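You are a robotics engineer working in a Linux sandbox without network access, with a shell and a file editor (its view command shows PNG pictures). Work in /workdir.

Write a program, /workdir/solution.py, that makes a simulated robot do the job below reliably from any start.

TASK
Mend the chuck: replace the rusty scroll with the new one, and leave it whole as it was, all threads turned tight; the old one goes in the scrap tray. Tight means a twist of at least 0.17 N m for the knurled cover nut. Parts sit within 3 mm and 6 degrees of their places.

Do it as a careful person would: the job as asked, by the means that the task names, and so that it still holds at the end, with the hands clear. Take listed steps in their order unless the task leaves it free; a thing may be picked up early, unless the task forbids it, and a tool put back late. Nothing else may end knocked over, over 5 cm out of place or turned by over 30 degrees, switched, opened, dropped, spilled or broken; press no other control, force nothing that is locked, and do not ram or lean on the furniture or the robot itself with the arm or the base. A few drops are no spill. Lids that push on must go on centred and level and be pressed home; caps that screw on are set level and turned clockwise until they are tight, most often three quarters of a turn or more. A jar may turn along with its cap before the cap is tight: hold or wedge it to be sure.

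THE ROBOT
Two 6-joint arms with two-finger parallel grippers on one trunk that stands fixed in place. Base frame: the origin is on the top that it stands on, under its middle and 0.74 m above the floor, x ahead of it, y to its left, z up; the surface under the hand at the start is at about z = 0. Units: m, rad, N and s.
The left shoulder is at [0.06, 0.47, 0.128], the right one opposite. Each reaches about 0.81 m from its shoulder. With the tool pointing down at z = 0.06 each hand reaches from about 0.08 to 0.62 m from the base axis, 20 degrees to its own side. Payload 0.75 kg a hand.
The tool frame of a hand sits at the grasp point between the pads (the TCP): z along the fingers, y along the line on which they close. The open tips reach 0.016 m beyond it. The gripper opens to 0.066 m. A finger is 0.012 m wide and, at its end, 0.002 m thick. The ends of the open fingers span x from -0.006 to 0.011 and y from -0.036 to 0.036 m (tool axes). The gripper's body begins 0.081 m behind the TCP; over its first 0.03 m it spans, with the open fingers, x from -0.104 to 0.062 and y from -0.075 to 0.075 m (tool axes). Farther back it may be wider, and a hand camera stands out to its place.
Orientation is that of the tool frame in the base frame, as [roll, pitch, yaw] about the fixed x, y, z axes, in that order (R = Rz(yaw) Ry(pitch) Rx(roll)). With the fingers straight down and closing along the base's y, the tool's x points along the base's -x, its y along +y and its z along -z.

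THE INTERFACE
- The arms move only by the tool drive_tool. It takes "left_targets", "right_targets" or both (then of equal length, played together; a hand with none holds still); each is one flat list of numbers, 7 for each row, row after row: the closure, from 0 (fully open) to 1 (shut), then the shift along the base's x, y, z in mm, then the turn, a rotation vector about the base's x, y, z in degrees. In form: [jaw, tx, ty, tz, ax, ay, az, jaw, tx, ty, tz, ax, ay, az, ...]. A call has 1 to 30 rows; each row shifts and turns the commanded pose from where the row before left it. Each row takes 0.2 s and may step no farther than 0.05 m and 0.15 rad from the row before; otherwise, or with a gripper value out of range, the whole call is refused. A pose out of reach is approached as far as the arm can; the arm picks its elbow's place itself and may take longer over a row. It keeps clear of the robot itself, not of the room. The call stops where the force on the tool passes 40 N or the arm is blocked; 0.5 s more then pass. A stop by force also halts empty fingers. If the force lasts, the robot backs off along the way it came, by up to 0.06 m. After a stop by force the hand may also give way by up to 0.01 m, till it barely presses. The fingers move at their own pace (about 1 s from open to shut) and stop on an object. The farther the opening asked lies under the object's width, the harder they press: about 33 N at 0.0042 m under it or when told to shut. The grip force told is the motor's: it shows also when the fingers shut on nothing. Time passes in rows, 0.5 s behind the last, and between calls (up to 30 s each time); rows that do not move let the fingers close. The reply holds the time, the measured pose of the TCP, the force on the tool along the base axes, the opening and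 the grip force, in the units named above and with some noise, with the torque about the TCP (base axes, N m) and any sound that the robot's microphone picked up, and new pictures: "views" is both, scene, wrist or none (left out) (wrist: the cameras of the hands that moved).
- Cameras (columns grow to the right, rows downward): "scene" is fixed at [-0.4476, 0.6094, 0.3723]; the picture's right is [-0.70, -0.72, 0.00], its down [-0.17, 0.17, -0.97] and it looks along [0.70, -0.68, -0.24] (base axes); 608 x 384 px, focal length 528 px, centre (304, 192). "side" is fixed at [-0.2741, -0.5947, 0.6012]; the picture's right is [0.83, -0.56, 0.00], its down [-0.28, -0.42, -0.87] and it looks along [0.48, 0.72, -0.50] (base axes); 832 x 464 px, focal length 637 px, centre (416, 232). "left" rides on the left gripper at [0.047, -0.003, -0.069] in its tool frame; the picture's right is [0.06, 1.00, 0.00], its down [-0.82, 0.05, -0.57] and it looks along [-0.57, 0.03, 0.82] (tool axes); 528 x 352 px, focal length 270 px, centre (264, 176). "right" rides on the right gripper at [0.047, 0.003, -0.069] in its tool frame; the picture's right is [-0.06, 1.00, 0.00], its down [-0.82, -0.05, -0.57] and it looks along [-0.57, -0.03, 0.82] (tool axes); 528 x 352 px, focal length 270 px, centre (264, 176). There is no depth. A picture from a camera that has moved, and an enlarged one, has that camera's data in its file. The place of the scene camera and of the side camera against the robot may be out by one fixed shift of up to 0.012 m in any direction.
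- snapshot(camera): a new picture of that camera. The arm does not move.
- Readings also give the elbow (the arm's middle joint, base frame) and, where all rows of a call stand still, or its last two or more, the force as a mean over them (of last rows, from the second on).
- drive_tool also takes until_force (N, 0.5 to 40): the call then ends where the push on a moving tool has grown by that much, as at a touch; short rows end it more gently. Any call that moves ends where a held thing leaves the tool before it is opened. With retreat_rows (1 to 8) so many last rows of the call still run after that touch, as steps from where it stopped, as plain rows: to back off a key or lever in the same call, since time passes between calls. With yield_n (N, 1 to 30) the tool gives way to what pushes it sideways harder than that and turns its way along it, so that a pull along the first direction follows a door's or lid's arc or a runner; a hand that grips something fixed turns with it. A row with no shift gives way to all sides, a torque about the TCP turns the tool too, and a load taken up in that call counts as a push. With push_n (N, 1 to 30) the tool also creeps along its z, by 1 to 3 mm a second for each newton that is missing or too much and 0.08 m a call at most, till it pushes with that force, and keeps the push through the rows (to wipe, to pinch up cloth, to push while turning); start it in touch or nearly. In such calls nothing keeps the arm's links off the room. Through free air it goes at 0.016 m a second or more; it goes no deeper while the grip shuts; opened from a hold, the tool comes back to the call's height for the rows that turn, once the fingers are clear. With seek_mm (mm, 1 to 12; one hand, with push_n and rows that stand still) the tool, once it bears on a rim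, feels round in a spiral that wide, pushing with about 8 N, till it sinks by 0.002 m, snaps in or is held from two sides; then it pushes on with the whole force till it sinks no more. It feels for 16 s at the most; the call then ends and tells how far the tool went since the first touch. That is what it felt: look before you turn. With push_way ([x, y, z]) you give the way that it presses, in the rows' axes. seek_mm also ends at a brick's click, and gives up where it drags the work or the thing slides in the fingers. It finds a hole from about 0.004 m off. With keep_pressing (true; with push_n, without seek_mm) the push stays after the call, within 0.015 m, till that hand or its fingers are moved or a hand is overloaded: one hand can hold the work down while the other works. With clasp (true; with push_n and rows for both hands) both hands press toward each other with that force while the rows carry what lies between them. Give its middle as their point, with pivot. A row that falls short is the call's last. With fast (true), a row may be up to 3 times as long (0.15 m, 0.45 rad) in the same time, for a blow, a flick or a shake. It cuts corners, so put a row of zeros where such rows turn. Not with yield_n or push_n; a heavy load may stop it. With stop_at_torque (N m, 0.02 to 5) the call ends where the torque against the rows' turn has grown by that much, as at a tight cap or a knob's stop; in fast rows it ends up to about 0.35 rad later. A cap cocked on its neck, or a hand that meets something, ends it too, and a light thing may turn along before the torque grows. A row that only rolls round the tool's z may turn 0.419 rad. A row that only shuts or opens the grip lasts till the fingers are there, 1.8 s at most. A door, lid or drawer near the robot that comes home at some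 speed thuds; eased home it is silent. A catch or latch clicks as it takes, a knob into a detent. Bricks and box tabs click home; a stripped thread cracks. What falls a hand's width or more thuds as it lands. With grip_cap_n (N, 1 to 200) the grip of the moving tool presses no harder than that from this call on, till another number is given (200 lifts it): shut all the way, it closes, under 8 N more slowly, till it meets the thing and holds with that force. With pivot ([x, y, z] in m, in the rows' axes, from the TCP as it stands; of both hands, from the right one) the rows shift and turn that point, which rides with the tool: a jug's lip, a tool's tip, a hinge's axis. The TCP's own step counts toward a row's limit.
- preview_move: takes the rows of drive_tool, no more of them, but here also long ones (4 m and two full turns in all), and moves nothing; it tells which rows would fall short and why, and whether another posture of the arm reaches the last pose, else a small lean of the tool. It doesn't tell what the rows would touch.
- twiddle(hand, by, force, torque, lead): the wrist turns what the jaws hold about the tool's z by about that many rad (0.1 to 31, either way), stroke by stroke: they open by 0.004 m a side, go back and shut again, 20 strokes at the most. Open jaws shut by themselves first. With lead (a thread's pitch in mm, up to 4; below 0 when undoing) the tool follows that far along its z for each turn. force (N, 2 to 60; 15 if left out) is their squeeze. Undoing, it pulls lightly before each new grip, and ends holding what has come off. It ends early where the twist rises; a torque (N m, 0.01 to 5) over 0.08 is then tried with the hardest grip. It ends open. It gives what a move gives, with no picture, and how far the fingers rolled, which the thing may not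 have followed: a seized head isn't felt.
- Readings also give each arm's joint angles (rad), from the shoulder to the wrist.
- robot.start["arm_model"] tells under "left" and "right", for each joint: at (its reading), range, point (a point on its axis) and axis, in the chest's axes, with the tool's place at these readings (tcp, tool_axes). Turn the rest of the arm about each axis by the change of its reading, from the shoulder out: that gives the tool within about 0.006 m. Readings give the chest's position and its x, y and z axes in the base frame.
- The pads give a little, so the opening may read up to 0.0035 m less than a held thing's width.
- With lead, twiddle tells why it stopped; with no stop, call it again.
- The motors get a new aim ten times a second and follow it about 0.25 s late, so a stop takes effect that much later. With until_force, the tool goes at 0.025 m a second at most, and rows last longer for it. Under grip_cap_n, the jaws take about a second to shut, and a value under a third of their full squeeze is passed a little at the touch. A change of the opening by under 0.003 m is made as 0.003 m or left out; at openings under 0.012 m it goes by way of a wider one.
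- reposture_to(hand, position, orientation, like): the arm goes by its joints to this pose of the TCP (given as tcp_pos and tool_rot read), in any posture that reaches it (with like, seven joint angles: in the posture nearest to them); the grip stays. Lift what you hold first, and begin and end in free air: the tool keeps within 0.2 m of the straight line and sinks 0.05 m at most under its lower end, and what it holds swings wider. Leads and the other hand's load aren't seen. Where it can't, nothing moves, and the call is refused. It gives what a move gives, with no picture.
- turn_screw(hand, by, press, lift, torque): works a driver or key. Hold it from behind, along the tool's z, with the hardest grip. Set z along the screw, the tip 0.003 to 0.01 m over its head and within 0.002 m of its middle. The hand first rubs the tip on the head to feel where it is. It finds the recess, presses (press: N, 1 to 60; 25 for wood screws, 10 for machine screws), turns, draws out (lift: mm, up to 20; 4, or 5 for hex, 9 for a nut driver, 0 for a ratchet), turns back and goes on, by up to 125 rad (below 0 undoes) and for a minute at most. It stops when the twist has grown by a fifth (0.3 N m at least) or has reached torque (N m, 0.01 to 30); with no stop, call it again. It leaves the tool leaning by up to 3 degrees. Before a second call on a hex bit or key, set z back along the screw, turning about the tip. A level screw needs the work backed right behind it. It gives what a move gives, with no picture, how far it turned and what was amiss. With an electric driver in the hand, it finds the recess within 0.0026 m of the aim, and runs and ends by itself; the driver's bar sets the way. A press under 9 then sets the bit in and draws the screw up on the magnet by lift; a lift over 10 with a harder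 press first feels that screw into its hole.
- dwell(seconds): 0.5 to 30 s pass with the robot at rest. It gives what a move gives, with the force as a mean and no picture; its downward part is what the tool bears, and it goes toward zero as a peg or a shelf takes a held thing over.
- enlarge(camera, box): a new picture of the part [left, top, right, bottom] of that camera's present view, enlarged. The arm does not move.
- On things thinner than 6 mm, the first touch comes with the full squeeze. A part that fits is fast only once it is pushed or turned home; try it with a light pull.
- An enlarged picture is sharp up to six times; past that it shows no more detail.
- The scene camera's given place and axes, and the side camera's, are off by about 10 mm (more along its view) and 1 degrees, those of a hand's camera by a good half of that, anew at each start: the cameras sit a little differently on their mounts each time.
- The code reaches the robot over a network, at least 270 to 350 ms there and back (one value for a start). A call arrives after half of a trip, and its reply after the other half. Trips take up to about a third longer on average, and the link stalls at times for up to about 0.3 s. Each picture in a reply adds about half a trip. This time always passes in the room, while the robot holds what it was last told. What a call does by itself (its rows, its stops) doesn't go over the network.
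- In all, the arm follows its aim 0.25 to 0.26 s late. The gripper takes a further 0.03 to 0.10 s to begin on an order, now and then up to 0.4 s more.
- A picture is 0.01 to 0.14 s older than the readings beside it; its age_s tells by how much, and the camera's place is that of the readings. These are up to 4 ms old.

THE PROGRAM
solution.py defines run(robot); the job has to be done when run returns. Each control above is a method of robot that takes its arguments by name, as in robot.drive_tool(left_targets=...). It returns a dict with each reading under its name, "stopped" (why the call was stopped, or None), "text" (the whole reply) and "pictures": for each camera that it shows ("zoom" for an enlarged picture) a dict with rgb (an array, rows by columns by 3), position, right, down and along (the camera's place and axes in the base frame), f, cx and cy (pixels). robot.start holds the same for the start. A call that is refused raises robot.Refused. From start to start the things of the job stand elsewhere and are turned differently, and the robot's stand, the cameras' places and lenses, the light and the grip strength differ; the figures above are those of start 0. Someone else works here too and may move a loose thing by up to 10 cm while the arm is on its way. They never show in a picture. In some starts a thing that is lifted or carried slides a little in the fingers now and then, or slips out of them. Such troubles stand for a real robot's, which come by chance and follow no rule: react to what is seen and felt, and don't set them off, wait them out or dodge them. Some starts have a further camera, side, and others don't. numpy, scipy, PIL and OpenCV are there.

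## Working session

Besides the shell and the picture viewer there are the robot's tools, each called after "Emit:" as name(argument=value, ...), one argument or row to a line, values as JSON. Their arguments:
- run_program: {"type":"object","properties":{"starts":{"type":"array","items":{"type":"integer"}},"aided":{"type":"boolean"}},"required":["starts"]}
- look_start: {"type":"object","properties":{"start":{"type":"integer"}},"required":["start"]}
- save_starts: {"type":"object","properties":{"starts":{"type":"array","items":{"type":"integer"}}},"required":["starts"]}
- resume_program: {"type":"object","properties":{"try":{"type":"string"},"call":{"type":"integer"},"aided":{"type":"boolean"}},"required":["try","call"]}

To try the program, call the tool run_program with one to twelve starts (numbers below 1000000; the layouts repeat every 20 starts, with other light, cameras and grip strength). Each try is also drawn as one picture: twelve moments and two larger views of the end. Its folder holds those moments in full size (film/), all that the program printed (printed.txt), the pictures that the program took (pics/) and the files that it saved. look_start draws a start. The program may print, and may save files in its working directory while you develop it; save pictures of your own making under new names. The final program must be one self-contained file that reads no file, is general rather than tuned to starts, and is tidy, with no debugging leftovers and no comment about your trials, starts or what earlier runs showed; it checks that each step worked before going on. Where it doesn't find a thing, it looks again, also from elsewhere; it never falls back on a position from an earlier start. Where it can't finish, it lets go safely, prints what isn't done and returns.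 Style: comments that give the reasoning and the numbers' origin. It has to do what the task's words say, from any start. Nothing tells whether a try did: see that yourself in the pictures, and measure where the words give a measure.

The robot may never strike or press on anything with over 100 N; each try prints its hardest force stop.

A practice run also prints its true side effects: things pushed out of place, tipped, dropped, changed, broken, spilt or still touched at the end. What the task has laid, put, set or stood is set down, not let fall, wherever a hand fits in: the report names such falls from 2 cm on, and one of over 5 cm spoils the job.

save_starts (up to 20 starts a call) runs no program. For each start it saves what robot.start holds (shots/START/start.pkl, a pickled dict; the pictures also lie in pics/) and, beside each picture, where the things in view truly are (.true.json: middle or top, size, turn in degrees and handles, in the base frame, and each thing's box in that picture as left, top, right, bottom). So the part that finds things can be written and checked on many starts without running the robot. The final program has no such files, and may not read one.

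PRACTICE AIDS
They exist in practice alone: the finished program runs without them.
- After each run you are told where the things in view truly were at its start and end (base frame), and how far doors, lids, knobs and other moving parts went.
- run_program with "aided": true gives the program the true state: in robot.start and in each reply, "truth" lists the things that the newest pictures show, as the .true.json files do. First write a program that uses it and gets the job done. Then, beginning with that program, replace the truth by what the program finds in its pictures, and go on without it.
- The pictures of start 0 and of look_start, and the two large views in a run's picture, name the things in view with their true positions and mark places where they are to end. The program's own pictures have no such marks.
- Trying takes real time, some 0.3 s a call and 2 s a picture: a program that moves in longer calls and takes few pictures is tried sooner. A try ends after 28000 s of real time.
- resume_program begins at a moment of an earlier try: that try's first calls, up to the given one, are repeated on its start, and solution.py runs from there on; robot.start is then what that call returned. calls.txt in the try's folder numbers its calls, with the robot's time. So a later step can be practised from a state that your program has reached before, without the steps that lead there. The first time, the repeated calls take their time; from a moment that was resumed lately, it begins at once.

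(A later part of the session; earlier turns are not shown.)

```bash
cd /workdir && cat src/c_shapes.py src/d_arm.py
```

```text
# ----------------------------------------------------------------------------------------- The chuck and its parts
# All sizes are measured on the parts themselves, from close pictures, at the edges as a camera sees them.
# The chuck's frame lies on the table under its axis, with x through a pinion's slot.

SLOT_ANGLES = np.radians([0, 120, 240])
STUD_ANGLES = np.radians([60, 180, 300])
STUDS = [0.0555 * level(a) for a in STUD_ANGLES]
RIM, LID, STUD_TOP = 0.0878, 0.092, 0.1015      # heights of the body's rim, the cover's top and the studs' ends
THREAD = 0.006                                  # a nut takes the thread this far over its seat
PITCH = 0.001 / (2 * np.pi)                     # 1 mm a turn, in m a rad
DISC = UP * 0.011                               # the middle of a nut's knurled disc
TIGHT = 0.17                                    # the twist that the task asks for


def plate_outline(eye):
    """The blue plate under the chuck; its near sides show their lower edge, its far ones the upper."""
    corners = [np.array([0.0752 * x, 0.0853 * y, 0]) for x, y in ((1, 1), (-1, 1), (-1, -1), (1, -1))]
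    sides = []
    for a, b in zip(corners, corners[1:] + corners[:1]):
        z = UP * (0.0017 if (eye - a) @ (a + b) > 0 else 0.0071)
        sides.append(line(a + z, b + z, 24, BLUE))
    return unhidden(sides, eye, [(0, 0, 0.064, 0.02, 0.087)])


def closed_chuck(eye):
    """The cover's edge and hub, the plate, and the nuts' bores."""
    parts = [ring(UP * LID, 0.06235, 110, GREEN, eye, 0.0891), ring(UP * 0.1118, 0.02083, 30),
             ring(UP * 0.1118, 0.0149, 40), plate_outline(eye)]
    parts += [ring(s + UP * 0.1079, 0.00325, 14, DARK) for s in STUDS]
    nuts = [(*s[:2], 0.013, LID, 0.1075) for s in STUDS]
    return unhidden(parts, eye, nuts + [(0, 0, 0.0205, LID, 0.1115), (0, 0, 0.0615, 0.087, 0.0915)])


def open_chuck(eye):
    """The hub, the plate, the rim with its slots, and the studs' ends."""
    rim = np.vstack([ring(UP * RIM, 0.06245, 90), ring(UP * RIM, 0.048, 72, hole=True)])
    parts = [ring(UP * 0.0872, 0.0149, 30, DARK), ring(UP * 0.0872, 0.0191, 30), plate_outline(eye)]
    for a in SLOT_ANGLES:
        along, across = level(a), level(a + np.pi / 2)
        rim = rim[(abs(rim[:, :3] @ across) > 0.011) | (rim[:, :3] @ along < 0)]
        parts += [line(*[r * along + s * across + UP * RIM for r in (0.05, 0.06)], 8) for s in (0.0084, -0.0084)]
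    parts += [ring(s + UP * STUD_TOP, 0.0019, 8) for s in STUDS]
    return unhidden(parts + [rim], eye, [(*s[:2], 0.003, RIM, 0.098) for s in STUDS])


def scroll_outline(eye):
    """The toothed disc and the two edges of its hub."""
    hub = [ring(UP * 0.03046, 0.02485, 48), ring(UP * 0.03014, 0.01968, 48, hole=True)]
    return unhidden([ring(UP * 0.009, 0.04736, 90), *hub], eye, [(0, 0, 0.0245, 0.01, 0.03)])


def cover_outline(eye):
    """The plate, the two edges of its hub, and the holes for the studs."""
    rings = [ring(UP * 0.004, 0.06235, 110, GREEN, eye, 0.0011), ring(UP * 0.0238, 0.02083, 30),
             ring(UP * 0.0238, 0.0149, 40)] + [ring(s + UP * 0.004, 0.00368, 14, hole=True) for s in STUDS]
    return unhidden(rings, eye, [(0, 0, 0.0205, 0.004, 0.0235)])


def nut_outline(eye):
    """The top of an upright nut, which looks alike from all sides."""
    return np.vstack([ring(UP * 0.01576, 0.01205, 72), ring(UP * 0.0157, 0.00334, 32, DARK)])


def toppled_nut_outline(eye):
    """All edges of a nut: a knurled disc of 24 x 10 mm on a collar of 16 x 6 mm."""
    parts = [ring(UP * 0.0157, 0.00334, 24, DARK), ring(UP * 0, 0.00334, 24, DARK, hole=True),
             ring(UP * 0, 0.008, 40), ring(UP * 0.006, 0.012, 56), ring(UP * 0.016, 0.012, 56)]
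    for radius, z0, z1, n in ((0.012, 0.006, 0.016, 10), (0.008, 0, 0.006, 4)):
        half = math.acos(min(1, radius / norm(eye[:2])))
        flanks = [radius * level(math.atan2(eye[1], eye[0]) + a) for a in (half, -half)]
        parts += [line(w + UP * z0, w + UP * z1, n) for w in flanks]
    return unhidden(parts, eye, [(0, 0, 0.0118, 0.0061, 0.0156), (0, 0, 0.0078, 0.0001, 0.0061)])


def pinion_outline(eye):
    """The shaft and the toothed head. The pinion's x runs toward the head, so the axes are cycled."""
    eye = eye[[1, 2, 0]]
    shaft = unhidden([frustum(eye, -0.026, 0.0078, 0.01, 0.0078, -1, 22)], eye, [(0, 0, 0.0092, 0.0105, 0.018)])
    return np.vstack([shaft, frustum(eye, 0.01, 0.0099, 0.026, 0.00717, 1, 10)])[:, [2, 0, 1, 5, 3, 4, 6]]


@dataclasses.dataclass(eq=False)
class Kind:
    """What the parts of one kind have in common."""
    outline: object
    profile: tuple          # (place along the axis, radius) of the rings that bound it
    radius: float           # of its footprint
    grip: tuple             # the TCP's place in its frame: the tips, 16 mm further, stay off what it rests on
    pad: float              # how far along the tool's x that place lies from the TCP, toward the pads' middle
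    widths: tuple           # the openings that are read while it is held, the proper one first
    opening: float          # of the fingers on their way to it
    clear: float            # how far over its landing it comes free of the chuck
    blob: tuple             # radii of a disc that it fills and of one that holds it
    axis: int = 2           # of its frame, round which it is turned
    pitch: float = 0.0      # about its y, when it lies on the table
    landing: float = 0.0    # how far over its seat it stays when it is only put on

    def hull(self):
        points = np.vstack([ring(UP * z, radius, 16)[:, :3] for z, radius in self.profile])
        return np.roll(points, self.axis + 1, axis=1)


# Scroll and cover are taken by their hubs, a nut by its disc, a pinion by the tail that stands out of the chuck.
SCROLL = Kind(scroll_outline, ((0, 0.024), (0, 0.048), (0.009, 0.048), (0.031, 0.025)), radius=0.048,
              grip=(0, 0, 0.031), pad=0.003, widths=(0.0495,), opening=0.063, clear=0.0323, blob=(0.042, 0.054))
COVER = Kind(cover_outline, ((0, 0.03), (0, 0.063), (0.004, 0.063), (0.024, 0.021)), radius=0.063,
             grip=(0, 0, 0.023), pad=0.003, widths=(0.041,), opening=0.06, clear=0.0135, blob=(0.056, 0.07))
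NUT = Kind(nut_outline, ((0, 0.008), (0.006, 0.012), (0.016, 0.012)), radius=0.013,
           grip=(0, 0, 0.02), pad=0, widths=(0.0228,), opening=0.042, clear=0.0035, blob=(0.009, 0.018),
           landing=THREAD)
PINION = Kind(pinion_outline, ((-0.026, 0.0078), (-0.014, 0.0078), (-0.002, 0.0078), (0.01, 0.0099), (0.026, 0.0072)),
              radius=0.028, grip=(-0.02, 0, 0.0113), pad=0.003, widths=(0.0146, 0.051), opening=0.036, clear=0.021,
              blob=(0.007, 0.032), axis=0, pitch=-0.052)


class Part:
    """A part, its seat in the chuck, and the pose at which it is believed to be (None if unknown)."""

    def __init__(self, name, kind, colour, seat, pose=None):
        self.name, self.kind, self.colour, self.seat, self.pose = name, kind, colour, seat, pose

    @property
    def built_in(self):
        """Whether it is known to sit in its seat, and not just thought to be near it."""
        return self.pose is self.seat

    @property
    def over_seat(self):
        return norm(self.pose[:2, 3] - self.seat[:2, 3]) < 0.006

    @property
    def at_seat(self):
        return self.over_seat and abs(self.pose[2, 3] - self.seat[2, 3]) < 0.015

    def nearest_seat(self, T):
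        """The seat, for the cover turned to the one of its three ways that is nearest to T."""
        ways = SLOT_ANGLES if self.kind is COVER else [0]
        return min((spun(self.seat, a) for a in ways), key=lambda S: abs(twist(S, T)))

    def toppled(self, T):
        return self.kind is NUT and tilt(T) > 0.5

    def outline(self, T):
        return toppled_nut_outline if self.toppled(T) else self.kind.outline

    def standing(self, p, R):
        """The pose with the axes R whose middle is over p and whose lowest point is as high as p."""
        points = self.kind.hull @ R.T
        middle = R @ DISC if self.kind is NUT else np.zeros(3)
        return rigid(R, p - [middle[0], middle[1], points[:, 2].min()])

    def lying(self, p, yaw, tip=0.0):
        return self.standing(p, turn(UP * yaw) @ turn([0, self.kind.pitch + tip, 0]))

    def ways_to_lie(self, p):
        """The poses in which it may rest at p. A nut may be upside down, on both its rims (56 degrees) or on edge."""
        around = np.radians(range(0, 360, 20))
        if self.kind is NUT:
            toppled = [self.lying(p, yaw, tip) for yaw in around for tip in (0.98, np.pi / 2)]
            return [self.lying(p, 0), self.lying(p, 0, np.pi), *toppled]
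        if self.kind is COVER:
            return [self.lying(p, heading(self.pose) + a) for a in np.radians(range(-50, 51, 10))]
        return [self.lying(p, yaw) for yaw in (around if self.kind is PINION else [0])]

    def discs(self):
        """The part as discs (middle, radius, top) for the height map."""
        axis = self.pose[:3, self.kind.axis]
        middles = [(self.pose[:3, 3] + along * axis, radius) for along, radius in self.kind.profile]
        return [(p, radius, p[2] + radius * norm(axis[:2])) for p, radius in middles]

    def grasp(self, yaw, lean=0.0):
        """The tool's pose in the part's frame, leant about the pads (10 mm past the TCP).
        A pinion is taken by its tail or, with the hand a quarter turn off, by its two ends."""
        T = downward(np.multiply(self.kind.grip, [math.cos(yaw) ** 2, 1, 1]) - UP * 0.01, yaw, lean)
        return shifted(T, -self.kind.pad * T[:3, 0] - 0.01 * T[:3, 2])

    def opening(self, T):
        """How far the fingers open to take it with the tool at T."""
        endwise = self.kind is PINION and abs(T[:3, 1] @ self.pose[:3, 0]) > 0.7
        return OPEN if endwise else self.kind.opening


# -------------------------------------------------------------------------------------------------------- The arms

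OPEN = 0.066                        # the gripper's widest opening
MIDDLE = [132, 88, 396, 264]        # the middle half of a hand camera's picture, which holds the fingertips

# The joints' friction shows in the upward force on a free tool: up to 4 N going down and -10 N going up.
# So a light touch and a pull are told from it at these values, and an obstacle at a good deal more.
TOUCH, PULL, BLOCKED, STUCK = 9, -11, 16, -26

# Corners along the silhouette of the finger on the tool's +y side, and the hull of all of it, with the jaws shut.
# The tips' place is the given one (16 mm past the TCP); the rest is measured in the hand's own pictures.
FINGER = np.array([[-0.01217, 0.00292, -0.014], [-0.00127, -0.00012, 0.016], [0.00856, -0.00012, 0.016],
                   [0.00856, 0.00197, 0.016], [0.01453, 0.01515, -0.014]])
FINGER_HULL = np.array([[-0.003, -0.001, 0.017], [0.010, -0.001, 0.017], [0.010, 0.004, 0.017], [0.016, 0.017, -0.014],
                        [0.024, 0.036, -0.045], [-0.014, 0.002, -0.014], [-0.026, 0.004, -0.05], [0.022, 0.004, -0.05]])


def on_both_fingers(points, width):
    return [(np.asarray(points) + [0, width / 2, 0]) * [1, side, 1] for side in (1, -1)]


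def finger_outline(width):
    parts = []
    for side, corners in zip((1, -1), on_both_fingers(FINGER, width)):
        for i, n in ((0, 30), (1, 14), (3, 30)):
            a, b = corners[i], corners[i + 1]
            a, b = a + (b - a) * 0.05, b + (a - b) * 0.05           # the corners are blurred
            parts.append(line(a, b, n, DARK) if side < 0 else line(b, a, n, DARK))
    outline = np.vstack(parts)
    return lambda eye: outline


def hand_points(width):
    """Points on the underside of the fingers, the camera and the gripper's body (as given), in the tool frame."""
    finger = [(0.004, 0.002, 0.016), (-0.012, 0.008, -0.014), (0.015, 0.015, -0.014), (-0.025, 0.02, -0.045),
              (0.025, 0.036, -0.045)]
    camera = [(x, y, -0.055) for x in (0.04, 0.07) for y in (-0.02, 0, 0.02)]
    body = [(x, y, -0.081) for x in np.linspace(-0.104, 0.062, 8) for y in np.linspace(-0.075, 0.075, 7)]
    return np.vstack([*on_both_fingers(finger, width), camera, body])


class Chain:
    """The kinematics of one arm, from the robot's arm_model."""

    JOINTS = [0, 1, 3, 4, 5, 6]     # of the seven angles that are read, the third never moves

    def __init__(self, start, side):
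        model = start['arm_model'][side]
        chest = UP * round(start['chest position'][2], 3)
        axes = np.array(model['axis'])[self.JOINTS]
        self.axes = axes / norm(axes, axis=1)[:, None]
        self.points = np.array(model['point'])[self.JOINTS] + chest
        self.q0 = np.array(model['at'])[self.JOINTS]
        self.limits = np.array(model['range'])[self.JOINTS]
        self.T0 = rigid(Rotation.from_matrix(np.array(model['tool_axes']).T).as_matrix(), model['tcp'] + chest)

    def forward(self, q):
        """The tool's pose and the Jacobian."""
        R, t, axes, points = np.eye(3), np.zeros(3), [], []
        for axis, point, Q in zip(self.axes, self.points, turn(self.axes * (q - self.q0)[:, None])):
            axes.append(R @ axis)
            points.append(R @ point + t)
            t = t + R @ (point - Q @ point)
            R = R @ Q
        T = rigid(R, t) @ self.T0
        return T, np.vstack([np.cross(axes, T[:3, 3] - np.array(points)).T, np.array(axes).T])

    def inverse(self, T, q):
        """The joint angles for T, by Newton's method from q."""
        q = np.array(q, float)
        for _ in range(40):
            now, J = self.forward(q)
            step = np.linalg.solve(J.T @ J + 1e-6 * np.eye(6), J.T @ gap(now, T))
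            size = abs(step).max()
            q += step * min(1.0, 0.4 / max(size, 1e-9))
            if size < 1e-6:
                break
        return q


class Hand:
    """One arm with its gripper and camera. Its poses are calibrated ones, not readings."""

    # The errors are the joints' offsets, the camera's shift and turn on its mount, and the shift of the arm's foot.
    # Their likely sizes follow from the given 2 to 6 degrees at the tool and 6 mm and 0.6 degrees at the camera.
    SPREAD = np.r_[[0.05] * 6, [0.006] * 3, [0.01] * 3, 0.03, 0.03, 0.012]

    # From command against reading, joint by joint: at rest the command leads by SAG, give or take PLAY (friction).
    SAG = np.array([0, -12, -12, 0, 2, 0]) * 1e-3
    PLAY = np.array([4, 12, 10, 3.5, 3.5, 4]) * 1e-3

    ROLL = np.eye(6)[5]             # the last joint alone

    def __init__(self, robot, side):
        self.robot, self.side = robot, side
        self.chain = Chain(robot.start, side)
        self.shoulder = self.chain.points[0] * [1, 1, 0]
        self.errors = np.zeros(15)
        self.sightings, self.finger_sightings = [], []
        self.closure = 0.0
        self.slack = np.zeros(6)                # where the commands stand within the joints' play
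        self.strain = np.zeros(6)               # how far they have gone past it since the hand was last free
        self.load, self.held = None, None       # the part in the fingers and its pose in the tool frame
        self.take(robot.start)
        picture = robot.start['pictures'][side]
        axes = Rotation.from_matrix(np.array([picture['right'], picture['down'], picture['along']]).T).as_matrix()
        self.nominal_mount = inv(self.chain.forward(self.q)[0]) @ rigid(axes, picture['position'])

    def take(self, reply):
        """Keep a reply's readings. Joint angles and pose are rounded apart, so fusing them gains a digit."""
        def get(name):
            return reply[f'{self.side}_{name}']
        q = np.array(get('joint angles'))[Chain.JOINTS]
        T, J = self.chain.forward(q)
        told = rigid(Rotation.from_euler('xyz', get('tool_rot')).as_matrix(), get('tcp_pos'))
        w = np.array([6, 6, 6, 1, 1, 1.0])          # places are told to 0.1 mm, angles to 1 mrad
        self.q = q + np.linalg.lstsq(np.vstack([J * w[:, None], np.eye(6)]),
                                     np.r_[gap(T, told) * w, np.zeros(6)], rcond=None)[0]
        self.width, self.grip = get('gripper_width'), get('gripper_force')
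        self.force = np.array(reply.get(f'{self.side}_mean force', get('ft_force')))
        self.torque = np.array(get('torque'))

    # Calibration: the fingers in the picture tie the camera to the tool, and the chuck ties it to the table.

    def tool_at(self, q, errors=None):
        errors = self.errors if errors is None else errors
        return shifted(self.chain.forward(q + errors[:6])[0], errors[12:])

    def mount_at(self, errors):
        return nudged(self.nominal_mount, errors[6:12])

    @property
    def tool(self):
        return self.tool_at(self.q)

    @property
    def mount(self):
        return self.mount_at(self.errors)

    def calibrate(self):
        """Find the errors that explain all sightings best."""
        def misfit(x):
            errors = x * self.SPREAD
            mount = self.mount_at(errors)
            chuck = [w @ gap(self.tool_at(q, errors) @ mount @ seen, truly) for q, seen, truly, w in self.sightings]
            fingers = [w @ gap(mount @ seen, np.eye(4)) for seen, w in self.finger_sightings]
            return np.concatenate([x, *chuck, *fingers])
        self.errors = least_squares(misfit, self.errors / self.SPREAD, method='lm').x * self.SPREAD

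    @staticmethod
    def weight(fit, floor):
        """A fit's weight, from its own covariance (doubled, as neighbouring edges err alike) and a floor."""
        covariance = 2 * inv(fit.info + np.diag([1e2] * 3 + [1.0] * 3)) + floor
        return np.linalg.cholesky(inv(covariance)).T

    def add_sighting(self, shot, fit, truly):
        """Calibrate by a fit of something that truly has this pose. Each joint may be 0.6 mrad off its reading."""
        J = self.chain.forward(shot.q)[1]
        J[:3] += np.cross(J[3:].T, truly[:3, 3] - self.tool_at(shot.q)[:3, 3]).T
        floor = J @ J.T * 0.0006 ** 2 + np.diag([0.0001 ** 2] * 3 + [0.001 ** 2] * 3)
        self.sightings.append((shot.q, inv(shot.T) @ fit.T, truly, self.weight(fit, floor)))
        self.calibrate()
        shot.T = self.tool_at(shot.q) @ self.mount

    def sight_fingers(self, width):
        """Calibrate the camera by the fingers at this opening; the first time it may be far off."""
        self.set_jaws(width)
        shot = Shot(self.picture(MIDDLE if width < 0.05 else None), self.mount)
        first = not self.finger_sightings
        spread = np.array([0.008 if first else 0.002] * 3 + [0.01] * 3)
        fit = best_fit(shot, finger_outline(self.width), np.eye(4), spread,
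                       (40, 28) + COARSE if first else COARSE, tries=12, enough=0.8)
        if fit.score > 0.6:
            floor = np.diag([0.0001 ** 2] * 3 + [0.003 ** 2] * 3)
            self.finger_sightings.append((inv(shot.T) @ fit.T, self.weight(fit, floor)))
            self.calibrate()
        self.set_jaws(OPEN)

    def picture(self, box=None):
        if box is None:
            return self.robot.snapshot(camera=self.side)['pictures'][self.side]
        return self.robot.enlarge(camera=self.side, box=box)['pictures']['zoom']

    def look(self, box=None):
        """A shot from the hand's camera with the fingers masked out; it keeps the joint angles q."""
        shot = Shot(self.picture(box), self.tool @ self.mount)
        shot.q = self.q
        for finger in on_both_fingers(FINGER_HULL, self.width):
            shot.hide(apply(self.tool, finger))
        return shot

    # Reach

    def joints_for(self, T, near):
        """The joint readings, near these, at which the tool stands at T."""
        return self.chain.inverse(shifted(T, -self.errors[12:]), near + self.errors[:6]) - self.errors[:6]

    def outward(self, p):
        """The direction from the shoulder to this point."""
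        return math.atan2(*(p - self.shoulder)[1::-1])

    def reaches(self, T):
        """Whether the tool gets to T with the elbow up and bent, the wrist near its plane and all joints in range."""
        waist = wrap(self.outward(T[:3, 3]) - self.outward(self.tool[:3, 3]) + self.q[0])
        q = np.array([waist, 0.2, 1.3, 0, 1.5, 0])          # a posture with the tool down, at half reach
        q[5] = twist(self.tool_at(q), T)
        q = self.joints_for(T, q)
        q[5] = wrap(q[5])
        low, high = self.chain.limits.T
        return (norm(gap(self.tool_at(q), T)) < 1e-3 and q[2] > 0.4 and abs(q[3]) < 1
                and (q > low + 0.08).all() and (q < high - 0.08).all())

    def within_reach(self, T, pivot=None, most=0.6):
        """T, or T leant outward about the pivot by as little as brings it within reach; None if nothing does."""
        pivot = T[:3, 3] if pivot is None else pivot
        across = np.cross(level(self.outward(T[:3, 3])), UP)
        turns = (turn(across * lean) for lean in np.arange(0, most + 0.01, 0.05))
        return next(filter(self.reaches, (rigid(R, pivot - R @ pivot) @ T for R in turns)), None)

    # Motion. Each of the first four tells whether the robot stopped it.

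    def drive(self, steps, **options):
        """Play rows of shift and turn, 30 a call, and watch that the load is still there."""
        for i in range(0, len(steps), 30):
            rows = [float(x) for s in steps[i:i + 30] for x in (self.closure, *(s[:3] * 1000), *np.degrees(s[3:]))]
            reply = self.robot.drive_tool(**{f'{self.side}_targets': rows}, **options)
            self.take(reply)
            if reply['stopped']:        # the command is then set to the measured pose
                self.slack, self.strain = np.clip(-self.SAG, -self.PLAY, self.PLAY), np.zeros(6)
            if self.load and not self.holds(self.load):
                raise Slipped
            if reply['stopped']:
                return True
        return False

    def follow(self, path, rest=0, **options):
        """Take the joints through these readings and rest for so many rows. A joint that reverses stands still till
        its play is taken up, so its command is sent ahead, but only 0.4 of the play past the middle, lest it overshoot.
        """
        q, slack = self.q, self.slack
        begin = aim = q + self.SAG + slack
        pose, rows = self.chain.forward(aim)[0], []
        longest = 0.42 if options.get('fast') else 0.145        # a row may turn 0.45 or 0.15 rad and shift 0.05 m
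        for step in np.diff([q, *path], axis=0):
            way = np.sign(step) * (abs(step) > 0.0011)          # smaller steps are lost in the readings' rounding
            taken = np.where(way != 0, way * np.maximum(way * slack, 0.4 * self.PLAY), slack)
            aim, slack = aim + step + taken - slack, taken
            row = gap(pose, self.chain.forward(aim)[0])
            pieces = math.ceil(max(norm(row[:3]) / 0.048, norm(row[3:]) / longest, 1e-6))
            row /= pieces
            row[:3] = row[:3].round(4)
            for _ in range(pieces):
                rows.append(row)
                pose = nudged(pose, row)
        stopped = self.drive(rows + [STILL] * rest, **options)
        if not stopped:
            lead = self.slack + (aim - begin) - (self.q - q)
            self.slack = np.clip(lead, -self.PLAY, self.PLAY)
            self.strain = self.strain + lead - self.slack
        return stopped

    def move(self, *targets, step=0.02, rest=0):
        return self.follow(self.path_to(targets, step), rest)

    def roll(self, angle, step=0.38, **options):
        """Turn the last joint alone, which keeps the fingers on their axis; above 0 is clockwise from behind."""
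        n = max(1, math.ceil(abs(angle) / step))
        return self.follow([self.q + self.ROLL * angle * k / n for k in range(1, n + 1)], fast=step > 0.14, **options)

    def path_to(self, targets, step):
        """Joint readings along straight lines through the poses; the last joint goes the way that its range allows."""
        path, q, T = [], self.q, self.tool
        for target in targets:
            spin = twist(T, target)
            T, roll, q = spun(T, spin), q[5], q + self.ROLL * spin
            way = gap(T, target)
            change = np.clip(wrap(self.joints_for(target, q)[5]), *self.chain.limits[5] * 0.99) - roll
            n = max(1, math.ceil(max(norm(way[:3]) / step, norm(way[3:]) / 0.11, abs(change) / 0.13)))
            for k in range(1, n + 1):
                q = self.joints_for(nudged(T, way * k / n), q)
                path.append(np.r_[q[:5], roll + change * k / n])
            q, T = path[-1], target
        return path

    def rise(self, by):
        self.move(shifted(self.tool, UP * by))

    def settle(self, T, sideways=0.0006, height=0.0015, tries=6):
        """Correct the pose till it is within these bounds of T, but not against something that bears."""
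        for _ in range(tries):
            miss = gap(self.tool, T)
            there = norm(miss[:2]) < sideways and abs(miss[2]) < height and norm(miss[3:]) < 0.012
            if there or self.force[2] > TOUCH + 2 or self.move(T):
                return

    def descend(self, T):
        """Come down on T in ever shorter steps, each from the measured pose; False if something is in the way."""
        for above in (0.03, 0.02, 0.012, 0.006, 0.003, 0):
            if above == 0 or above < self.tool[2, 3] - T[2, 3]:
                if self.move(shifted(T, UP * above)) or self.force[2] > BLOCKED:
                    return False
        self.settle(T, 0.001, 0.002, 5)
        self.strain = np.zeros(6)
        return norm(gap(self.tool, T)[:3]) < 0.004

    def touch(self, T=None, depth=0.0):
        """Go down to T, or straight down, and on by depth, till something bears. Steps of 3 mm add 20 N at most.
        Once a step has stalled, the next ones go straight down, so as not to strain the hand sideways."""
        T, stalls = shifted(self.tool if T is None else T, -UP * depth), 0
        while stalls < 3 and self.force[2] < TOUCH and (high := self.tool[2, 3] - T[2, 3]) > 0.001:
            self.move(shifted(self.tool, -UP * 0.003) if stalls else shifted(T, UP * max(0, high - 0.003)))
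            stalls = stalls + 1 if self.tool[2, 3] - T[2, 3] > high - 0.0008 else 0

    def relax(self):
        """Take back what the commands have gained on the blocked joints, or the hand springs aside as it opens."""
        aim = self.q + self.SAG + self.slack
        row = gap(self.chain.forward(aim + self.strain)[0], self.chain.forward(aim - self.slack / 2)[0])
        self.slack, self.strain = self.slack / 2, np.zeros(6)
        self.drive([row / 2] * 2)

    # Grip

    def set_jaws(self, width):
        if width > 0:
            self.load = None
        self.closure = float(np.clip(1 - width / OPEN, 0, 1))
        self.drive([STILL] * 2)

    def holds(self, part):
        """The grip force also shows on nothing, so the opening must be the part's, within the pads' give."""
        return self.grip > 10 and any(abs(self.width - width) < 0.004 for width in part.kind.widths)

    @property
    def skew(self):
        """By how much the load's z is tipped from the tool's, about the tool's y."""
        return math.atan2(self.held[0, 2], -self.held[2, 2])

    @property
    def awkward(self):
        """Whether the load is held too far from the proper way to be put in. With a pinion held 4 mm too near its
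        head, the fingers would come down on the chuck's rim."""
        k = self.load.kind
        if k is PINION:
            return self.held[0, 0] > -0.93 or self.held[0, 3] > k.grip[0] + k.pad + 0.004
        return abs(self.skew) > (0.12 if k is NUT else 0.3)
```

```bash
cd /workdir && cat src/e_table.py && sed -n 1,420p src/f_job.py
```

```text
# ------------------------------------------------------------------------------------------------------- The table

class Table:
    """A map of the table, as far as the arms reach: where bare wood was seen, and how high the rest may stand."""

    CELL = 0.004
    CORNER = np.array([-0.16, -0.88])

    def __init__(self):
        x, y = np.mgrid[:220, :380] * self.CELL
        self.cells = np.dstack([x + self.CORNER[0], y + self.CORNER[1], 0 * x])
        self.bare = np.zeros(x.shape, bool)

    def disc(self, centre, radius):
        return (self.cells[..., 0] - centre[0]) ** 2 + (self.cells[..., 1] - centre[1]) ** 2 < radius ** 2

    def index(self, points):
        i = ((points[..., :2] - self.CORNER) / self.CELL).round().astype(int)
        i = np.clip(i, 0, np.array(self.bare.shape) - 1)
        return i[..., 0], i[..., 1]

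    def flatten(self, shot, colour, height):
        """A colour's mask as it would lie on a level plane at this height, and the cells that the shot shows.
        Rays flatter than 32 degrees are left out, as a small tilt of the camera moves them far."""
        uv = shot.project(self.cells + UP * height)
        seen = shot.sees(uv) & self.disc(shot.eye, 1.6 * (shot.eye[2] - height))
        return (shot.sample(shot.colours[colour].astype(np.float32), uv) > 0.5) & seen, seen

    def note(self, shot):
        self.bare |= self.flatten(shot, 'wood', 0)[0]

    def blobs(self, shot, colour, height, inner, outer):
        """Places where the colour, at this height, fills the inner radius and ends within the outer; best first."""
        mask, seen = (m.astype(np.float32) for m in self.flatten(shot, colour, height))
        n = int(outer / self.CELL) + 4
        r = np.hypot(*np.mgrid[-n:n + 1, -n:n + 1]) * self.CELL

        def share(region):
            kernel = region.astype(np.float32) / region.sum()
            return cv2.filter2D(mask, -1, kernel) / np.maximum(cv2.filter2D(seen, -1, kernel), 0.6)
        score = cv2.GaussianBlur(share(r <= inner) - share((r > outer) & (r <= outer + 0.012)), (0, 0), 1.2)
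        peaks = (score == ndimage.maximum_filter(score, n)) & (score > 0.4)
        return list(self.cells[peaks][np.argsort(-score[peaks])])

    def heights(self, things):
        """The height of each cell, given the known things as (centre, radius, top). Whatever else covers the wood
        is taken to rise from its front edge like the leaflet, the tallest thing here: by 61 degrees to 0.27 m."""
        known = np.zeros(self.bare.shape)
        for centre, radius, top in things:
            known = np.maximum(known, self.disc(centre, radius) * top)
        unknown = ndimage.binary_opening(~self.bare & (known == 0) & (self.cells[..., 0] > 0), iterations=2)
        rows = np.arange(len(unknown))[:, None]
        depth = (rows - np.maximum.accumulate(rows * ~unknown, axis=0)) * self.CELL
        guessed = ndimage.maximum_filter1d(np.minimum(1.8 * depth, 0.27), 15, axis=1)
        return np.maximum(known, guessed)

    def intrusion(self, heights, T, points):
        """How far each of these points of the tool lies under the heights when the tool is at T."""
        points = apply(T, points)
        return heights[self.index(points)] - points[:, 2]


# --------------------------------------------------------------------------------------------------------- The job

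HIGH = 0.3          # at this height the fingertips pass over everything on the table
TALL = 0.18         # a way that needs more than this crosses something taller than the chuck
NEAREST = 0.19      # nearer to its shoulder than this, a hand would meet its own arm
MOST_LEAN = 0.63    # leant further, the camera or the gripper's body would come down on the table
STROKE = 5.6        # of the last joint's full turn, this much is used on a nut

# Places (x, y, yaw in degrees) from which the right camera covers its half of the table. They overlap, so that what
# the fingers hide in one view shows in another, and they differ in posture, as the calibration needs.
LOOKOUTS = [(0.17, -0.2, 90), (0.14, -0.25, 0), (0.22, -0.33, -40), (0.3, -0.42, 110), (0.22, -0.25, 190),
            (0.32, -0.56, 20)]
FINGER_VIEWS = (OPEN, 0.04, 0.02)


class Job:
    def __init__(self, robot):
        self.right, self.left = Hand(robot, 'right'), Hand(robot, 'left')
        self.table = Table()
        self.chuck = None       # its pose
        self.tray = None        # its middle
        self.barred = []        # grasps on the way to which a hand met something
        # The seats are given in the chuck's frame here, and moved once the chuck has been found.
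        ordinals = ('first', 'second', 'third')
        self.nuts = [Part(f'{nth} nut', NUT, 'grey', upright(s + UP * LID)) for nth, s in zip(ordinals, STUDS)]
        self.cover = Part('cover', COVER, 'green', upright(UP * 0.088))
        self.pinions = [Part(f'{nth} pinion', PINION, 'black', upright(0.056 * level(a) + UP * 0.077, a + np.pi))
                        for nth, a in zip(ordinals, SLOT_ANGLES)]
        self.old = Part('rusty scroll', SCROLL, 'rust', upright(UP * 0.0555))
        self.new = Part('new scroll', SCROLL, 'steel', upright(UP * 0.0555))
        self.parts = [*self.nuts, self.cover, *self.pinions, self.old, self.new]

    def steps(self):
        """The whole job, in its order, as (description, action)."""
        def each(verb, parts, deliver):
            return [(f'{verb} the {p.name}', functools.partial(self.carry, self.right, p, deliver)) for p in parts]
        return [('find the chuck and the new scroll', self.survey),
                ('find the scrap tray', self.survey_left),
                *each('take off', [*self.nuts, self.cover, *self.pinions], self.park),
                ('put the rusty scroll in the scrap tray', self.scrap),
                *each('fit', [self.new, *self.pinions, self.cover], self.insert),
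                *each('screw on and tighten', self.nuts, self.screw_on)]

    # Keeping clear. The arms know nothing of the room, so every low move is laid over a height map.

    def heights(self, without=None):
        """The height map. The robot's own are the mast at the origin, which leans back, and the arms' feet."""
        things = [((0, 0), 0.055, 0.11), (self.right.shoulder, 0.09, 0.2), (self.left.shoulder, 0.09, 0.2)]
        things += [((-0.39 * (z - 0.11), 0), 0.025, z + 0.02) for z in np.arange(0.11, 0.5, 0.04)]
        things += [(self.chuck[:3, 3], 0.118, 0.004), (self.chuck[:3, 3], 0.066, STUD_TOP)]     # plate and body
        if self.tray is not None:
            things.append((self.tray, 0.108, 0.032))
        things += [disc for p in self.parts if p.pose is not None and p is not without for disc in p.discs()]
        return self.table.heights(things)

    def way(self, hand, target):
        """Poses that lead to the target, or as low over it as is clear. The way is kept low, as a part may slip out:
        it rises only where something stands, and draws in toward the shoulder to get round what is tall."""
        heights = ndimage.maximum_filter(self.heights(hand.load), 7)        # 12 mm to spare at the sides
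        points = hand_points(hand.width)
        if hand.load:
            points = np.vstack([points, apply(hand.held, hand.load.kind.hull)])

        def clear(T):       # 16 mm to spare below, as a moving arm sags by up to 10 mm
            return T[2, 3] + max(0, self.table.intrusion(heights, T, points).max() + 0.016)
        corners = [hand.tool] + [hand.tool_at(q) for q in hand.path_to([target], 0.015)]
        if hand.load and hand.load.kind is PINION:
            corners = self.round_chuck(corners, hand.held)
        low = min(hand.tool[2, 3], target[2, 3])
        for T in corners[1:-1]:
            reach, outward = norm(T[:2, 3] - hand.shoulder[:2]), level(hand.outward(T[:3, 3]))
            for r in np.arange(max(reach, NEAREST), NEAREST - 0.005, -0.01):
                T[:3, 3] = hand.shoulder + r * outward + UP * low
                if clear(T) < max(TALL, low + 0.001):
                    break
        poses = corners[:1]
        for A, B in zip(corners, corners[1:]):
            n = math.ceil(norm(gap(A, B)[:2]) / 0.02 + 1e-6)
            poses += [nudged(A, gap(A, B) * k / n) for k in range(1, n + 1)]
        # Rise once and sink once, and always rise before moving on.
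        need = np.array([clear(T) for T in poses])
        need[1:-1] = ndimage.maximum_filter1d(need, 3)[1:-1]
        need = np.minimum(np.maximum.accumulate(need), np.maximum.accumulate(need[::-1])[::-1])
        way = []
        for i, T in enumerate(poses):
            for z in (need[i], need[i:i + 2].max()):
                pose = shifted(T, UP * (z - T[2, 3]))
                if not way or norm(gap(way[-1], pose)) > 0.001:
                    way.append(pose)
        return way

    def round_chuck(self, poses, held):
        """Bend a way that crosses the open chuck round its front: no finger gets at a pinion that falls inside."""
        c = self.chuck[:3, 3]
        places = np.array([(T @ held)[:3, 3] for T in poses]) * [1, 1, 0]
        if norm(places - c, axis=1).min() > 0.05:       # the cavity's radius is 0.048
            return poses
        ends = [math.atan2(*(p - c)[1::-1]) for p in places[[0, -1]]]
        corners = np.array([places[0], *(c + 0.08 * level(a) for a in np.linspace(*ends, 12)), places[-1]])
        along = np.r_[0, np.cumsum(norm(np.diff(corners, axis=0), axis=1))]
        bent = np.transpose([np.interp(np.linspace(0, along[-1], len(poses)), along, x) for x in corners.T])
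        return [shifted(T, by) for T, by in zip(poses, bent - places)]

    def travel(self, hand, target):
        """Go the way to the target, leaning where it is too high to reach. After a stop, try once more, higher."""
        way = []
        for T in self.way(hand, target):
            leant = hand.within_reach(T) if T[2, 3] > 0.12 else None
            way.append(T if leant is None else leant)
        for _ in range(2):
            stopped = hand.move(*way, rest=1)
            if norm(gap(hand.tool, way[-1])[:3]) < 0.02:
                return
            way = way[int(np.argmin([norm(gap(hand.tool, T)) for T in way])):]
            if stopped:
                hand.rise(0.03)
                way = [shifted(T, UP * 0.03) for T in way[:-1]] + way[-1:]
        raise GiveUp(f'the {hand.side} arm is held up on its way')

    @staticmethod
    def go_high(hand, x, y, yaw):
        """Go straight up and then to a place above everything; False if that is out of reach."""
        T = hand.within_reach(downward([x, y, HIGH], yaw))
        if T is None:
            return False
        first = hand.within_reach(shifted(hand.tool, UP * max(0, HIGH - 0.01 - hand.tool[2, 3])))
        hand.move(*([] if first is None else [first]), T, step=0.03, rest=2)
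        return True

    def withdraw(self, hand):
        """Take the hand up in front of its own shoulder, out of the other's way."""
        x, y, _ = hand.shoulder
        self.go_high(hand, x + 0.2, y * 0.8, 0)

    # Finding the chuck and the tray

    def survey(self):
        """Find the chuck, calibrate the right arm by it, map the table and find the new scroll."""
        hand = self.right
        self.withdraw(self.left)
        shots = [self.sight(hand) for x, y, yaw in LOOKOUTS if self.go_high(hand, x, y, math.radians(yaw))]
        if self.chuck is None:
            raise GiveUp('the chuck is not in sight')
        # The first sighting was rough, and the arm's foot has taken up its error. Hand that back to the chuck.
        self.chuck[:2, 3] -= hand.errors[12:14]
        hand.errors[12:14] = 0
        views = [(0, 0.22, 0), (70, 0.21, 0), (150, 0.21, 0), (90, 0.19, -12), (110, 0.17, 0)]
        shots += self.sight_closely(hand, views)
        for part in self.parts:
            part.seat = self.chuck @ part.seat
            part.pose = None if part is self.new else part.seat
        for shot in shots:
            shot.T = hand.tool_at(shot.q) @ hand.mount
            self.table.note(shot)
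        if not any(self.follow_up(hand, self.new, shot) for shot in shots):
            self.find(hand, self.new)

    def survey_left(self):
        """Calibrate the left arm by the chuck while that is still closed, and find the tray."""
        hand, c = self.left, self.chuck[:3, 3]
        self.withdraw(self.right)
        for width in FINGER_VIEWS:
            hand.sight_fingers(width)
        yaw = hand.outward(c)
        self.go_high(hand, *(c - 0.18 * level(yaw))[:2], yaw)
        self.sight(hand)
        yaw = math.degrees(yaw)
        self.sight_closely(hand, [(yaw, 0.22, 0), (yaw + 70, 0.21, 0), (yaw - 60, 0.2, 0), (yaw, 0.17, 0)])
        self.find_tray()
        self.withdraw(hand)

    def sight(self, hand):
        """Calibrate from where the hand stands, by its fingers if they are still wanted and by the closed chuck."""
        if len(hand.finger_sightings) < len(FINGER_VIEWS):
            hand.sight_fingers(FINGER_VIEWS[len(hand.finger_sightings)])
        shot = hand.look()
        self.sight_chuck(hand, shot, closed_chuck)
        return shot

    def sight_closely(self, hand, views):
        """Sight the chuck in postures like those of the work, given as yaw, height and lean (angles in degrees)."""
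        c, shots = self.chuck[:3, 3], []
        for yaw, z, lean in views:
            yaw = math.radians(yaw)
            T = hand.within_reach(downward(c - 0.03 * level(yaw) + UP * z, yaw, math.radians(lean)), c + UP * LID)
            if T is not None:
                hand.move(shifted(T, UP * max(0, hand.tool[2, 3] - T[2, 3]) / 2), T, step=0.03, rest=2)
                shots.append(self.sight(hand))
        if len(hand.sightings) < 3 or not hand.finger_sightings:
            raise GiveUp(f'the {hand.side} camera does not make out the chuck and the fingers')
        return shots

    def sight_chuck(self, hand, shot, shape):
        """Look for the chuck in the shot and, if it is there, calibrate the arm by it. Till the arm is known it is
        sought at every green spot; the leaflet's drawings of it fail the fit, or do not stand on the table."""
        if len(hand.sightings) > 1:
            priors = [self.chuck]
        else:
            yaws = np.radians(np.arange(0, 360, 15)) if self.chuck is None else [heading(self.chuck)]
            priors = [upright(p, yaw) for p in self.table.blobs(shot, 'green', LID, *COVER.blob)[:4] for yaw in yaws]
        if not priors:
            return
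        spread = np.array([0.02] * 3 + [0.08] * 3)      # an uncalibrated camera is some 5 degrees off
        rough = max((Fit(shot, shape, T, spread, COARSE) for T in priors), key=lambda f: f.hits)
        fit = best_fit(shot, shape, rough.T, spread / 2, COARSE)
        if fit.score >= 0.7 and fit.points >= 150 and tilt(fit.T) < 0.25 and abs(fit.T[2, 3]) < 0.06:
            if self.chuck is None:
                self.chuck = upright(fit.T[:3, 3] * [1, 1, 0], heading(fit.T))
            hand.add_sighting(shot, fit, self.chuck)

    def find_tray(self):
        """Look for the red tray, 0.15 m square, over the left half of the table. It counts once it has been
        seen from right above; the camera looks back under the hand, so the TCP stands 0.06 m short of it."""
        hand, c = self.left, self.chuck[:3, 3]
        places = [] if self.tray is None else [(*self.tray[:2], hand.outward(c))]
        places += [(c[0], c[1] + 0.3, -np.pi / 2), (c[0], c[1] + 0.2, 0), (0.3, 0.3, np.pi / 2), (0.3, 0.45, 0)]
        for x, y, yaw in places:
            for _ in range(2):
                if not self.go_high(hand, *(np.array([x, y, 0]) - 0.06 * level(yaw))[:2], yaw):
                    break
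                shot = hand.look()
                self.table.note(shot)
                found = self.table.blobs(shot, 'red', 0.024, 0.07, 0.085)
                if not found:
                    break
                if norm(found[0][:2] - (x, y)) < 0.04:
                    self.tray = found[0]
                    return
                x, y = found[0][:2]
        raise GiveUp('the scrap tray is not in sight')

    # Finding and measuring the parts. A loose part is never taken on trust: it may have rolled or been moved.

    def find(self, hand, part):
        """Measure where the part is: at its last known place, else near it, else anywhere on the hand's half."""
        views = []
        if part.pose is not None:
            if self.inspect(hand, part, part.pose):
                return
            p, yaw = part.pose[:3, 3], heading(hand.tool) + np.pi
            views = [(*(p - 0.08 * level(yaw + a))[:2], yaw + a) for a in (0, 2.1, -2.1)]
        mirror = 1 if hand is self.right else -1
        for x, y, yaw in views + [(x, y * mirror, math.radians(yaw) * mirror) for x, y, yaw in LOOKOUTS]:
            hand.set_jaws(OPEN)
            if self.go_high(hand, x, y, yaw):
                shot = hand.look()
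                self.table.note(shot)
                if self.follow_up(hand, part, shot):
                    return
        if part.kind is not PINION or norm(part.pose[:3, 3] - part.seat[:3, 3]) > 0.06:
            raise GiveUp(f'the {part.name} is not in sight')
        part.pose = part.seat       # dark on dark, it may have dropped into its slot unseen; the grip will tell

    def follow_up(self, hand, part, shot):
        """Take a close look at everything in the shot that may be the part."""
        guesses = self.candidates(part, shot)
        if part.kind in (SCROLL, COVER) and part.pose is not None and part.over_seat:
            guesses = itertools.chain(guesses, self.perched(part, shot, part.pose))
        return any(self.inspect(hand, part, guess) for guess in guesses)

    def candidates(self, part, shot):
        """The poses of the spots, on the table or on the chuck, that have the part's colour and outline
        and are not some other known thing."""
        k, heights = part.kind, self.heights(part)
        others = [p for p in self.parts if p is not part and p.pose is not None]
        tip = 0.02 if k in (NUT, PINION) else 0.12      # the wide parts may lie aslant on something
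        for floor in (0, LID):
            for p in self.table.blobs(shot, part.colour, floor + 0.012, *k.blob):
                p = p + UP * floor
                on_chuck = norm(p[:2] - self.chuck[:2, 3]) < 0.065
                taken = any(norm(other.pose[:3, 3] - p) < 0.6 * other.kind.radius + 0.007
                            for other in others if floor == 0 or other.kind is k)
                if taken or on_chuck != (floor > 0) or heights[self.table.index(p)] > floor + 2 * k.radius + 0.01:
                    continue
                spread = [0.006] * 3 + [tip, tip, 0.2]
                fit = self.likeliest(Fit(shot, part.outline(T), T, spread, MEDIUM) for T in part.ways_to_lie(p))
                if fit.score > 0.68 and fit.points > 50:
                    yield shifted(fit.T, UP * (floor - apply(fit.T, k.hull)[:, 2].min()))

    def perched(self, part, shot, guess):
        """The pose of a part that has come to lie higher or lower than guessed, maybe aslant, if there is one."""
        spread = [0.008, 0.008, 0.005, 0.12, 0.12, 0.15]
        fit = self.likeliest(Fit(shot, part.outline(guess), shifted(guess, UP * z), spread, COARSE)
                             for z in np.arange(-0.042, 0.05, 0.007) if guess[2, 3] + z > -0.002)
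        if fit.score > 0.62 and fit.points > 50:
            yield fit.T

    @staticmethod
    def likeliest(fits):
        """The best fit of those that rest on enough points not to be chance."""
        return max(fits, key=lambda f: f.score * (f.points > 50))

    def inspect(self, hand, part, guess):
        """Hover over the guessed pose and fit the part's outline, till it is seen from right over its grasp, where
        what is left of the arm's error cancels. On success the part's pose is set."""
        before = part.pose
        for _ in range(5):
            part.pose = guess
            T = None if guess is None else self.grasp(hand, part)
            if T is None:
                break
            hand.set_jaws(part.opening(T))
            self.travel(hand, shifted(T, UP * 0.045))
            shot = hand.look()
            self.table.note(shot)
            spread = np.r_[0.005, 0.005, 0.003, [0.06 if tilt(guess) > 0.08 else 0.015] * 2, 0.1]
            fit = best_fit(shot, part.outline(guess), guess, spread, COARSE, tries=8, enough=0.8)
            if part.kind is NUT and not part.at_seat:
                # Upside down a nut shows the same two circles and more, so that reading is given a start.
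                T = fit.T @ rigid(turn([0, np.pi, 0]), 2 * DISC)
                flipped = best_fit(shot, part.outline(T), T, spread, COARSE, tries=3)
                fit = max(fit, flipped, key=lambda f: f.score + 0.1 * part.toppled(f.T))
            if fit.score < (0.5 if part.over_seat else 0.6) or fit.points < 40:     # the chuck hides some edges
                guess = next(itertools.chain(self.candidates(part, shot), self.perched(part, shot, guess)), None)
            elif norm(gap(guess, fit.T)[:3]) > 0.008:
                guess = fit.T
            else:
                part.pose = fit.T
                return True
        part.pose = before
        return False

    @staticmethod
    def measure_held(hand):
        """Fit the part in the fingers. The pads fix it along y and about x; it may slide down, and a pinion may
        droop about its tail. The known pose is given a start over those."""
        k = hand.load.kind
        if (k is NUT and abs(hand.skew) > 0.3) or (k is PINION and hand.held[0, 0] > -0.5):
            return      # held this way, the fingers hide it
        shot = hand.look(MIDDLE if k in (NUT, PINION) else None)
        shot.T = hand.mount
        spread = np.array([0.002, 0.0004, 0.003, 0.01, 0.008 if k is PINION else 0.04, 0.08 if k is COVER else 0.005])
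        fits = [Fit(shot, k.outline, shifted(hand.held, UP * slide), spread, COARSE) for slide in np.arange(4) * 0.004]
        fit = max(fits, key=lambda f: f.score + 0.1 * (f is fits[0]))
        if k is PINION and fit.score < 0.5:
            spread[4] = 0.08
            drooped = [nudged(hand.held, np.array([0, 0, 0.017, 0, 1, 0]) * a) for a in (0.15, 0.3, 0.45, 0.6)]
            fits = [fit] + [Fit(shot, k.outline, T, spread, COARSE) for T in drooped]
            fit = max(fits, key=lambda f: f.score + 0.2 * (f is fits[0]))
        if fit.score > 0.45:
            hand.held = fit.T

    @staticmethod
    def seated(hand, part):
        """Check from above, at two heights if need be, that the part which was let go lies in its seat, a little
        better than the task's 3 mm; if not, it is to be found anew. Only a pinion has room to be that far off, along
        its shaft and inward, so that bound leaves twice the fit's error of 0.6 mm to spare."""
        spread = np.array([0.003, 0.003, 0.001 if part.kind is PINION else 0.002, 0.01, 0.01, 0.03])
        seat = part.nearest_seat(part.pose)
        for _ in range(2):
            fit = best_fit(hand.look(), part.kind.outline, seat, spread, MEDIUM, tries=4, enough=0.85)
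            miss = gap(seat, fit.T)
            inward = miss[:3] @ seat[:3, 0] * (part.kind is PINION)
            if fit.score > 0.42 and norm(miss[:2]) < 0.0025 and miss[2] < 0.0028 and inward < 0.0018:
                part.pose = part.seat
                return True
            hand.rise(0.012)
        part.pose = seat
        return False

    # Picking up

    def carry(self, hand, part, deliver):
        """Pick the part up and deliver it. Where it slips out, find it and begin again; where it is held
        awkwardly or three times does not go home, put it down for a new grip."""
        misses = 0
        for _ in range(14):
            try:
                if hand.load is None and not self.pick(hand, part):
                    self.let_go(hand, part)
                    part.pose = part.pose.copy()        # no longer taken as built in
                elif misses == 3 or (hand.awkward and deliver != self.park):
                    misses = 0
                    self.park(hand, part)
                elif deliver(hand, part):
                    return
                else:
                    misses += 1
            except Slipped:
                print(f'The {part.name} slipped out of the fingers; looking for it.')
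                part.pose = self.fallen(part, hand.tool @ hand.held)
                self.let_go(hand, part)
        raise GiveUp(f'the {part.name} would not go to its place')

    def fallen(self, part, T):
        """Where a part that fell from the pose T is likely to lie."""
        if norm(T[:2, 3] - part.seat[:2, 3]) < 0.01:
            return part.seat if part.kind is PINION else shifted(part.nearest_seat(T), UP * part.kind.landing)
        floor = min(self.heights(part)[self.table.index(T[:3, 3])], T[2, 3])
        return part.lying(np.r_[T[:2, 3], floor if floor > 0.02 else 0], heading(T))

    def grasps(self, hand, part):
        """The ways to take the part, the best first: with the wrist's roll near its middle and no lean."""
        k, pose = part.kind, part.pose
        outward = hand.outward(pose[:3, 3])
        around = np.radians(sorted(range(-160, 161, 20), key=abs))
        if part.toppled(pose):
            # Grip it across its disc, leaning toward its face. Put down with the opposite lean, it comes upright
            # or nearer to it. The tips stay 5 mm over the table.
            faces = outward + around if tilt(pose) > 2.8 else [math.atan2(pose[1, 2], pose[0, 2])]
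            middle = apply(pose, DISC)
            pads = middle + UP * max(0, 0.009 - middle[2])
            poses = [downward(pads, yaw + back * np.pi, lean if back else -lean)
                     for lean in (MOST_LEAN, MOST_LEAN / 2, 0) for yaw in faces for back in (1, 0)]
            return [shifted(T, -0.012 * T[:3, 2] - 0.003 * T[:3, 0]) for T in poses]
        if k is PINION:
            yaws = [0, 0.1, -0.1, 0.2, -0.2, np.pi / 2, -np.pi / 2, np.pi]
        elif k is COVER:        # toward a stud's hole, so that the camera sees how the cover is turned
            to_seat = heading(part.seat) - hand.outward(part.seat[:3, 3])
            yaws = sorted(STUD_ANGLES, key=lambda a: abs(wrap(to_seat + a)))
        else:
            yaws = outward - heading(pose) + around
        leans = (0, 0.25, -0.25, 0.5, -0.5) if k in (NUT, PINION) else (0,)
        return [pose @ part.grasp(yaw, lean) for lean in leans for yaw in yaws]

    def grasp(self, hand, part):
        """The first grasp that is within reach, also from 0.06 m above, and clear of the neighbours; else the one
        that is least hampered; else None."""
```

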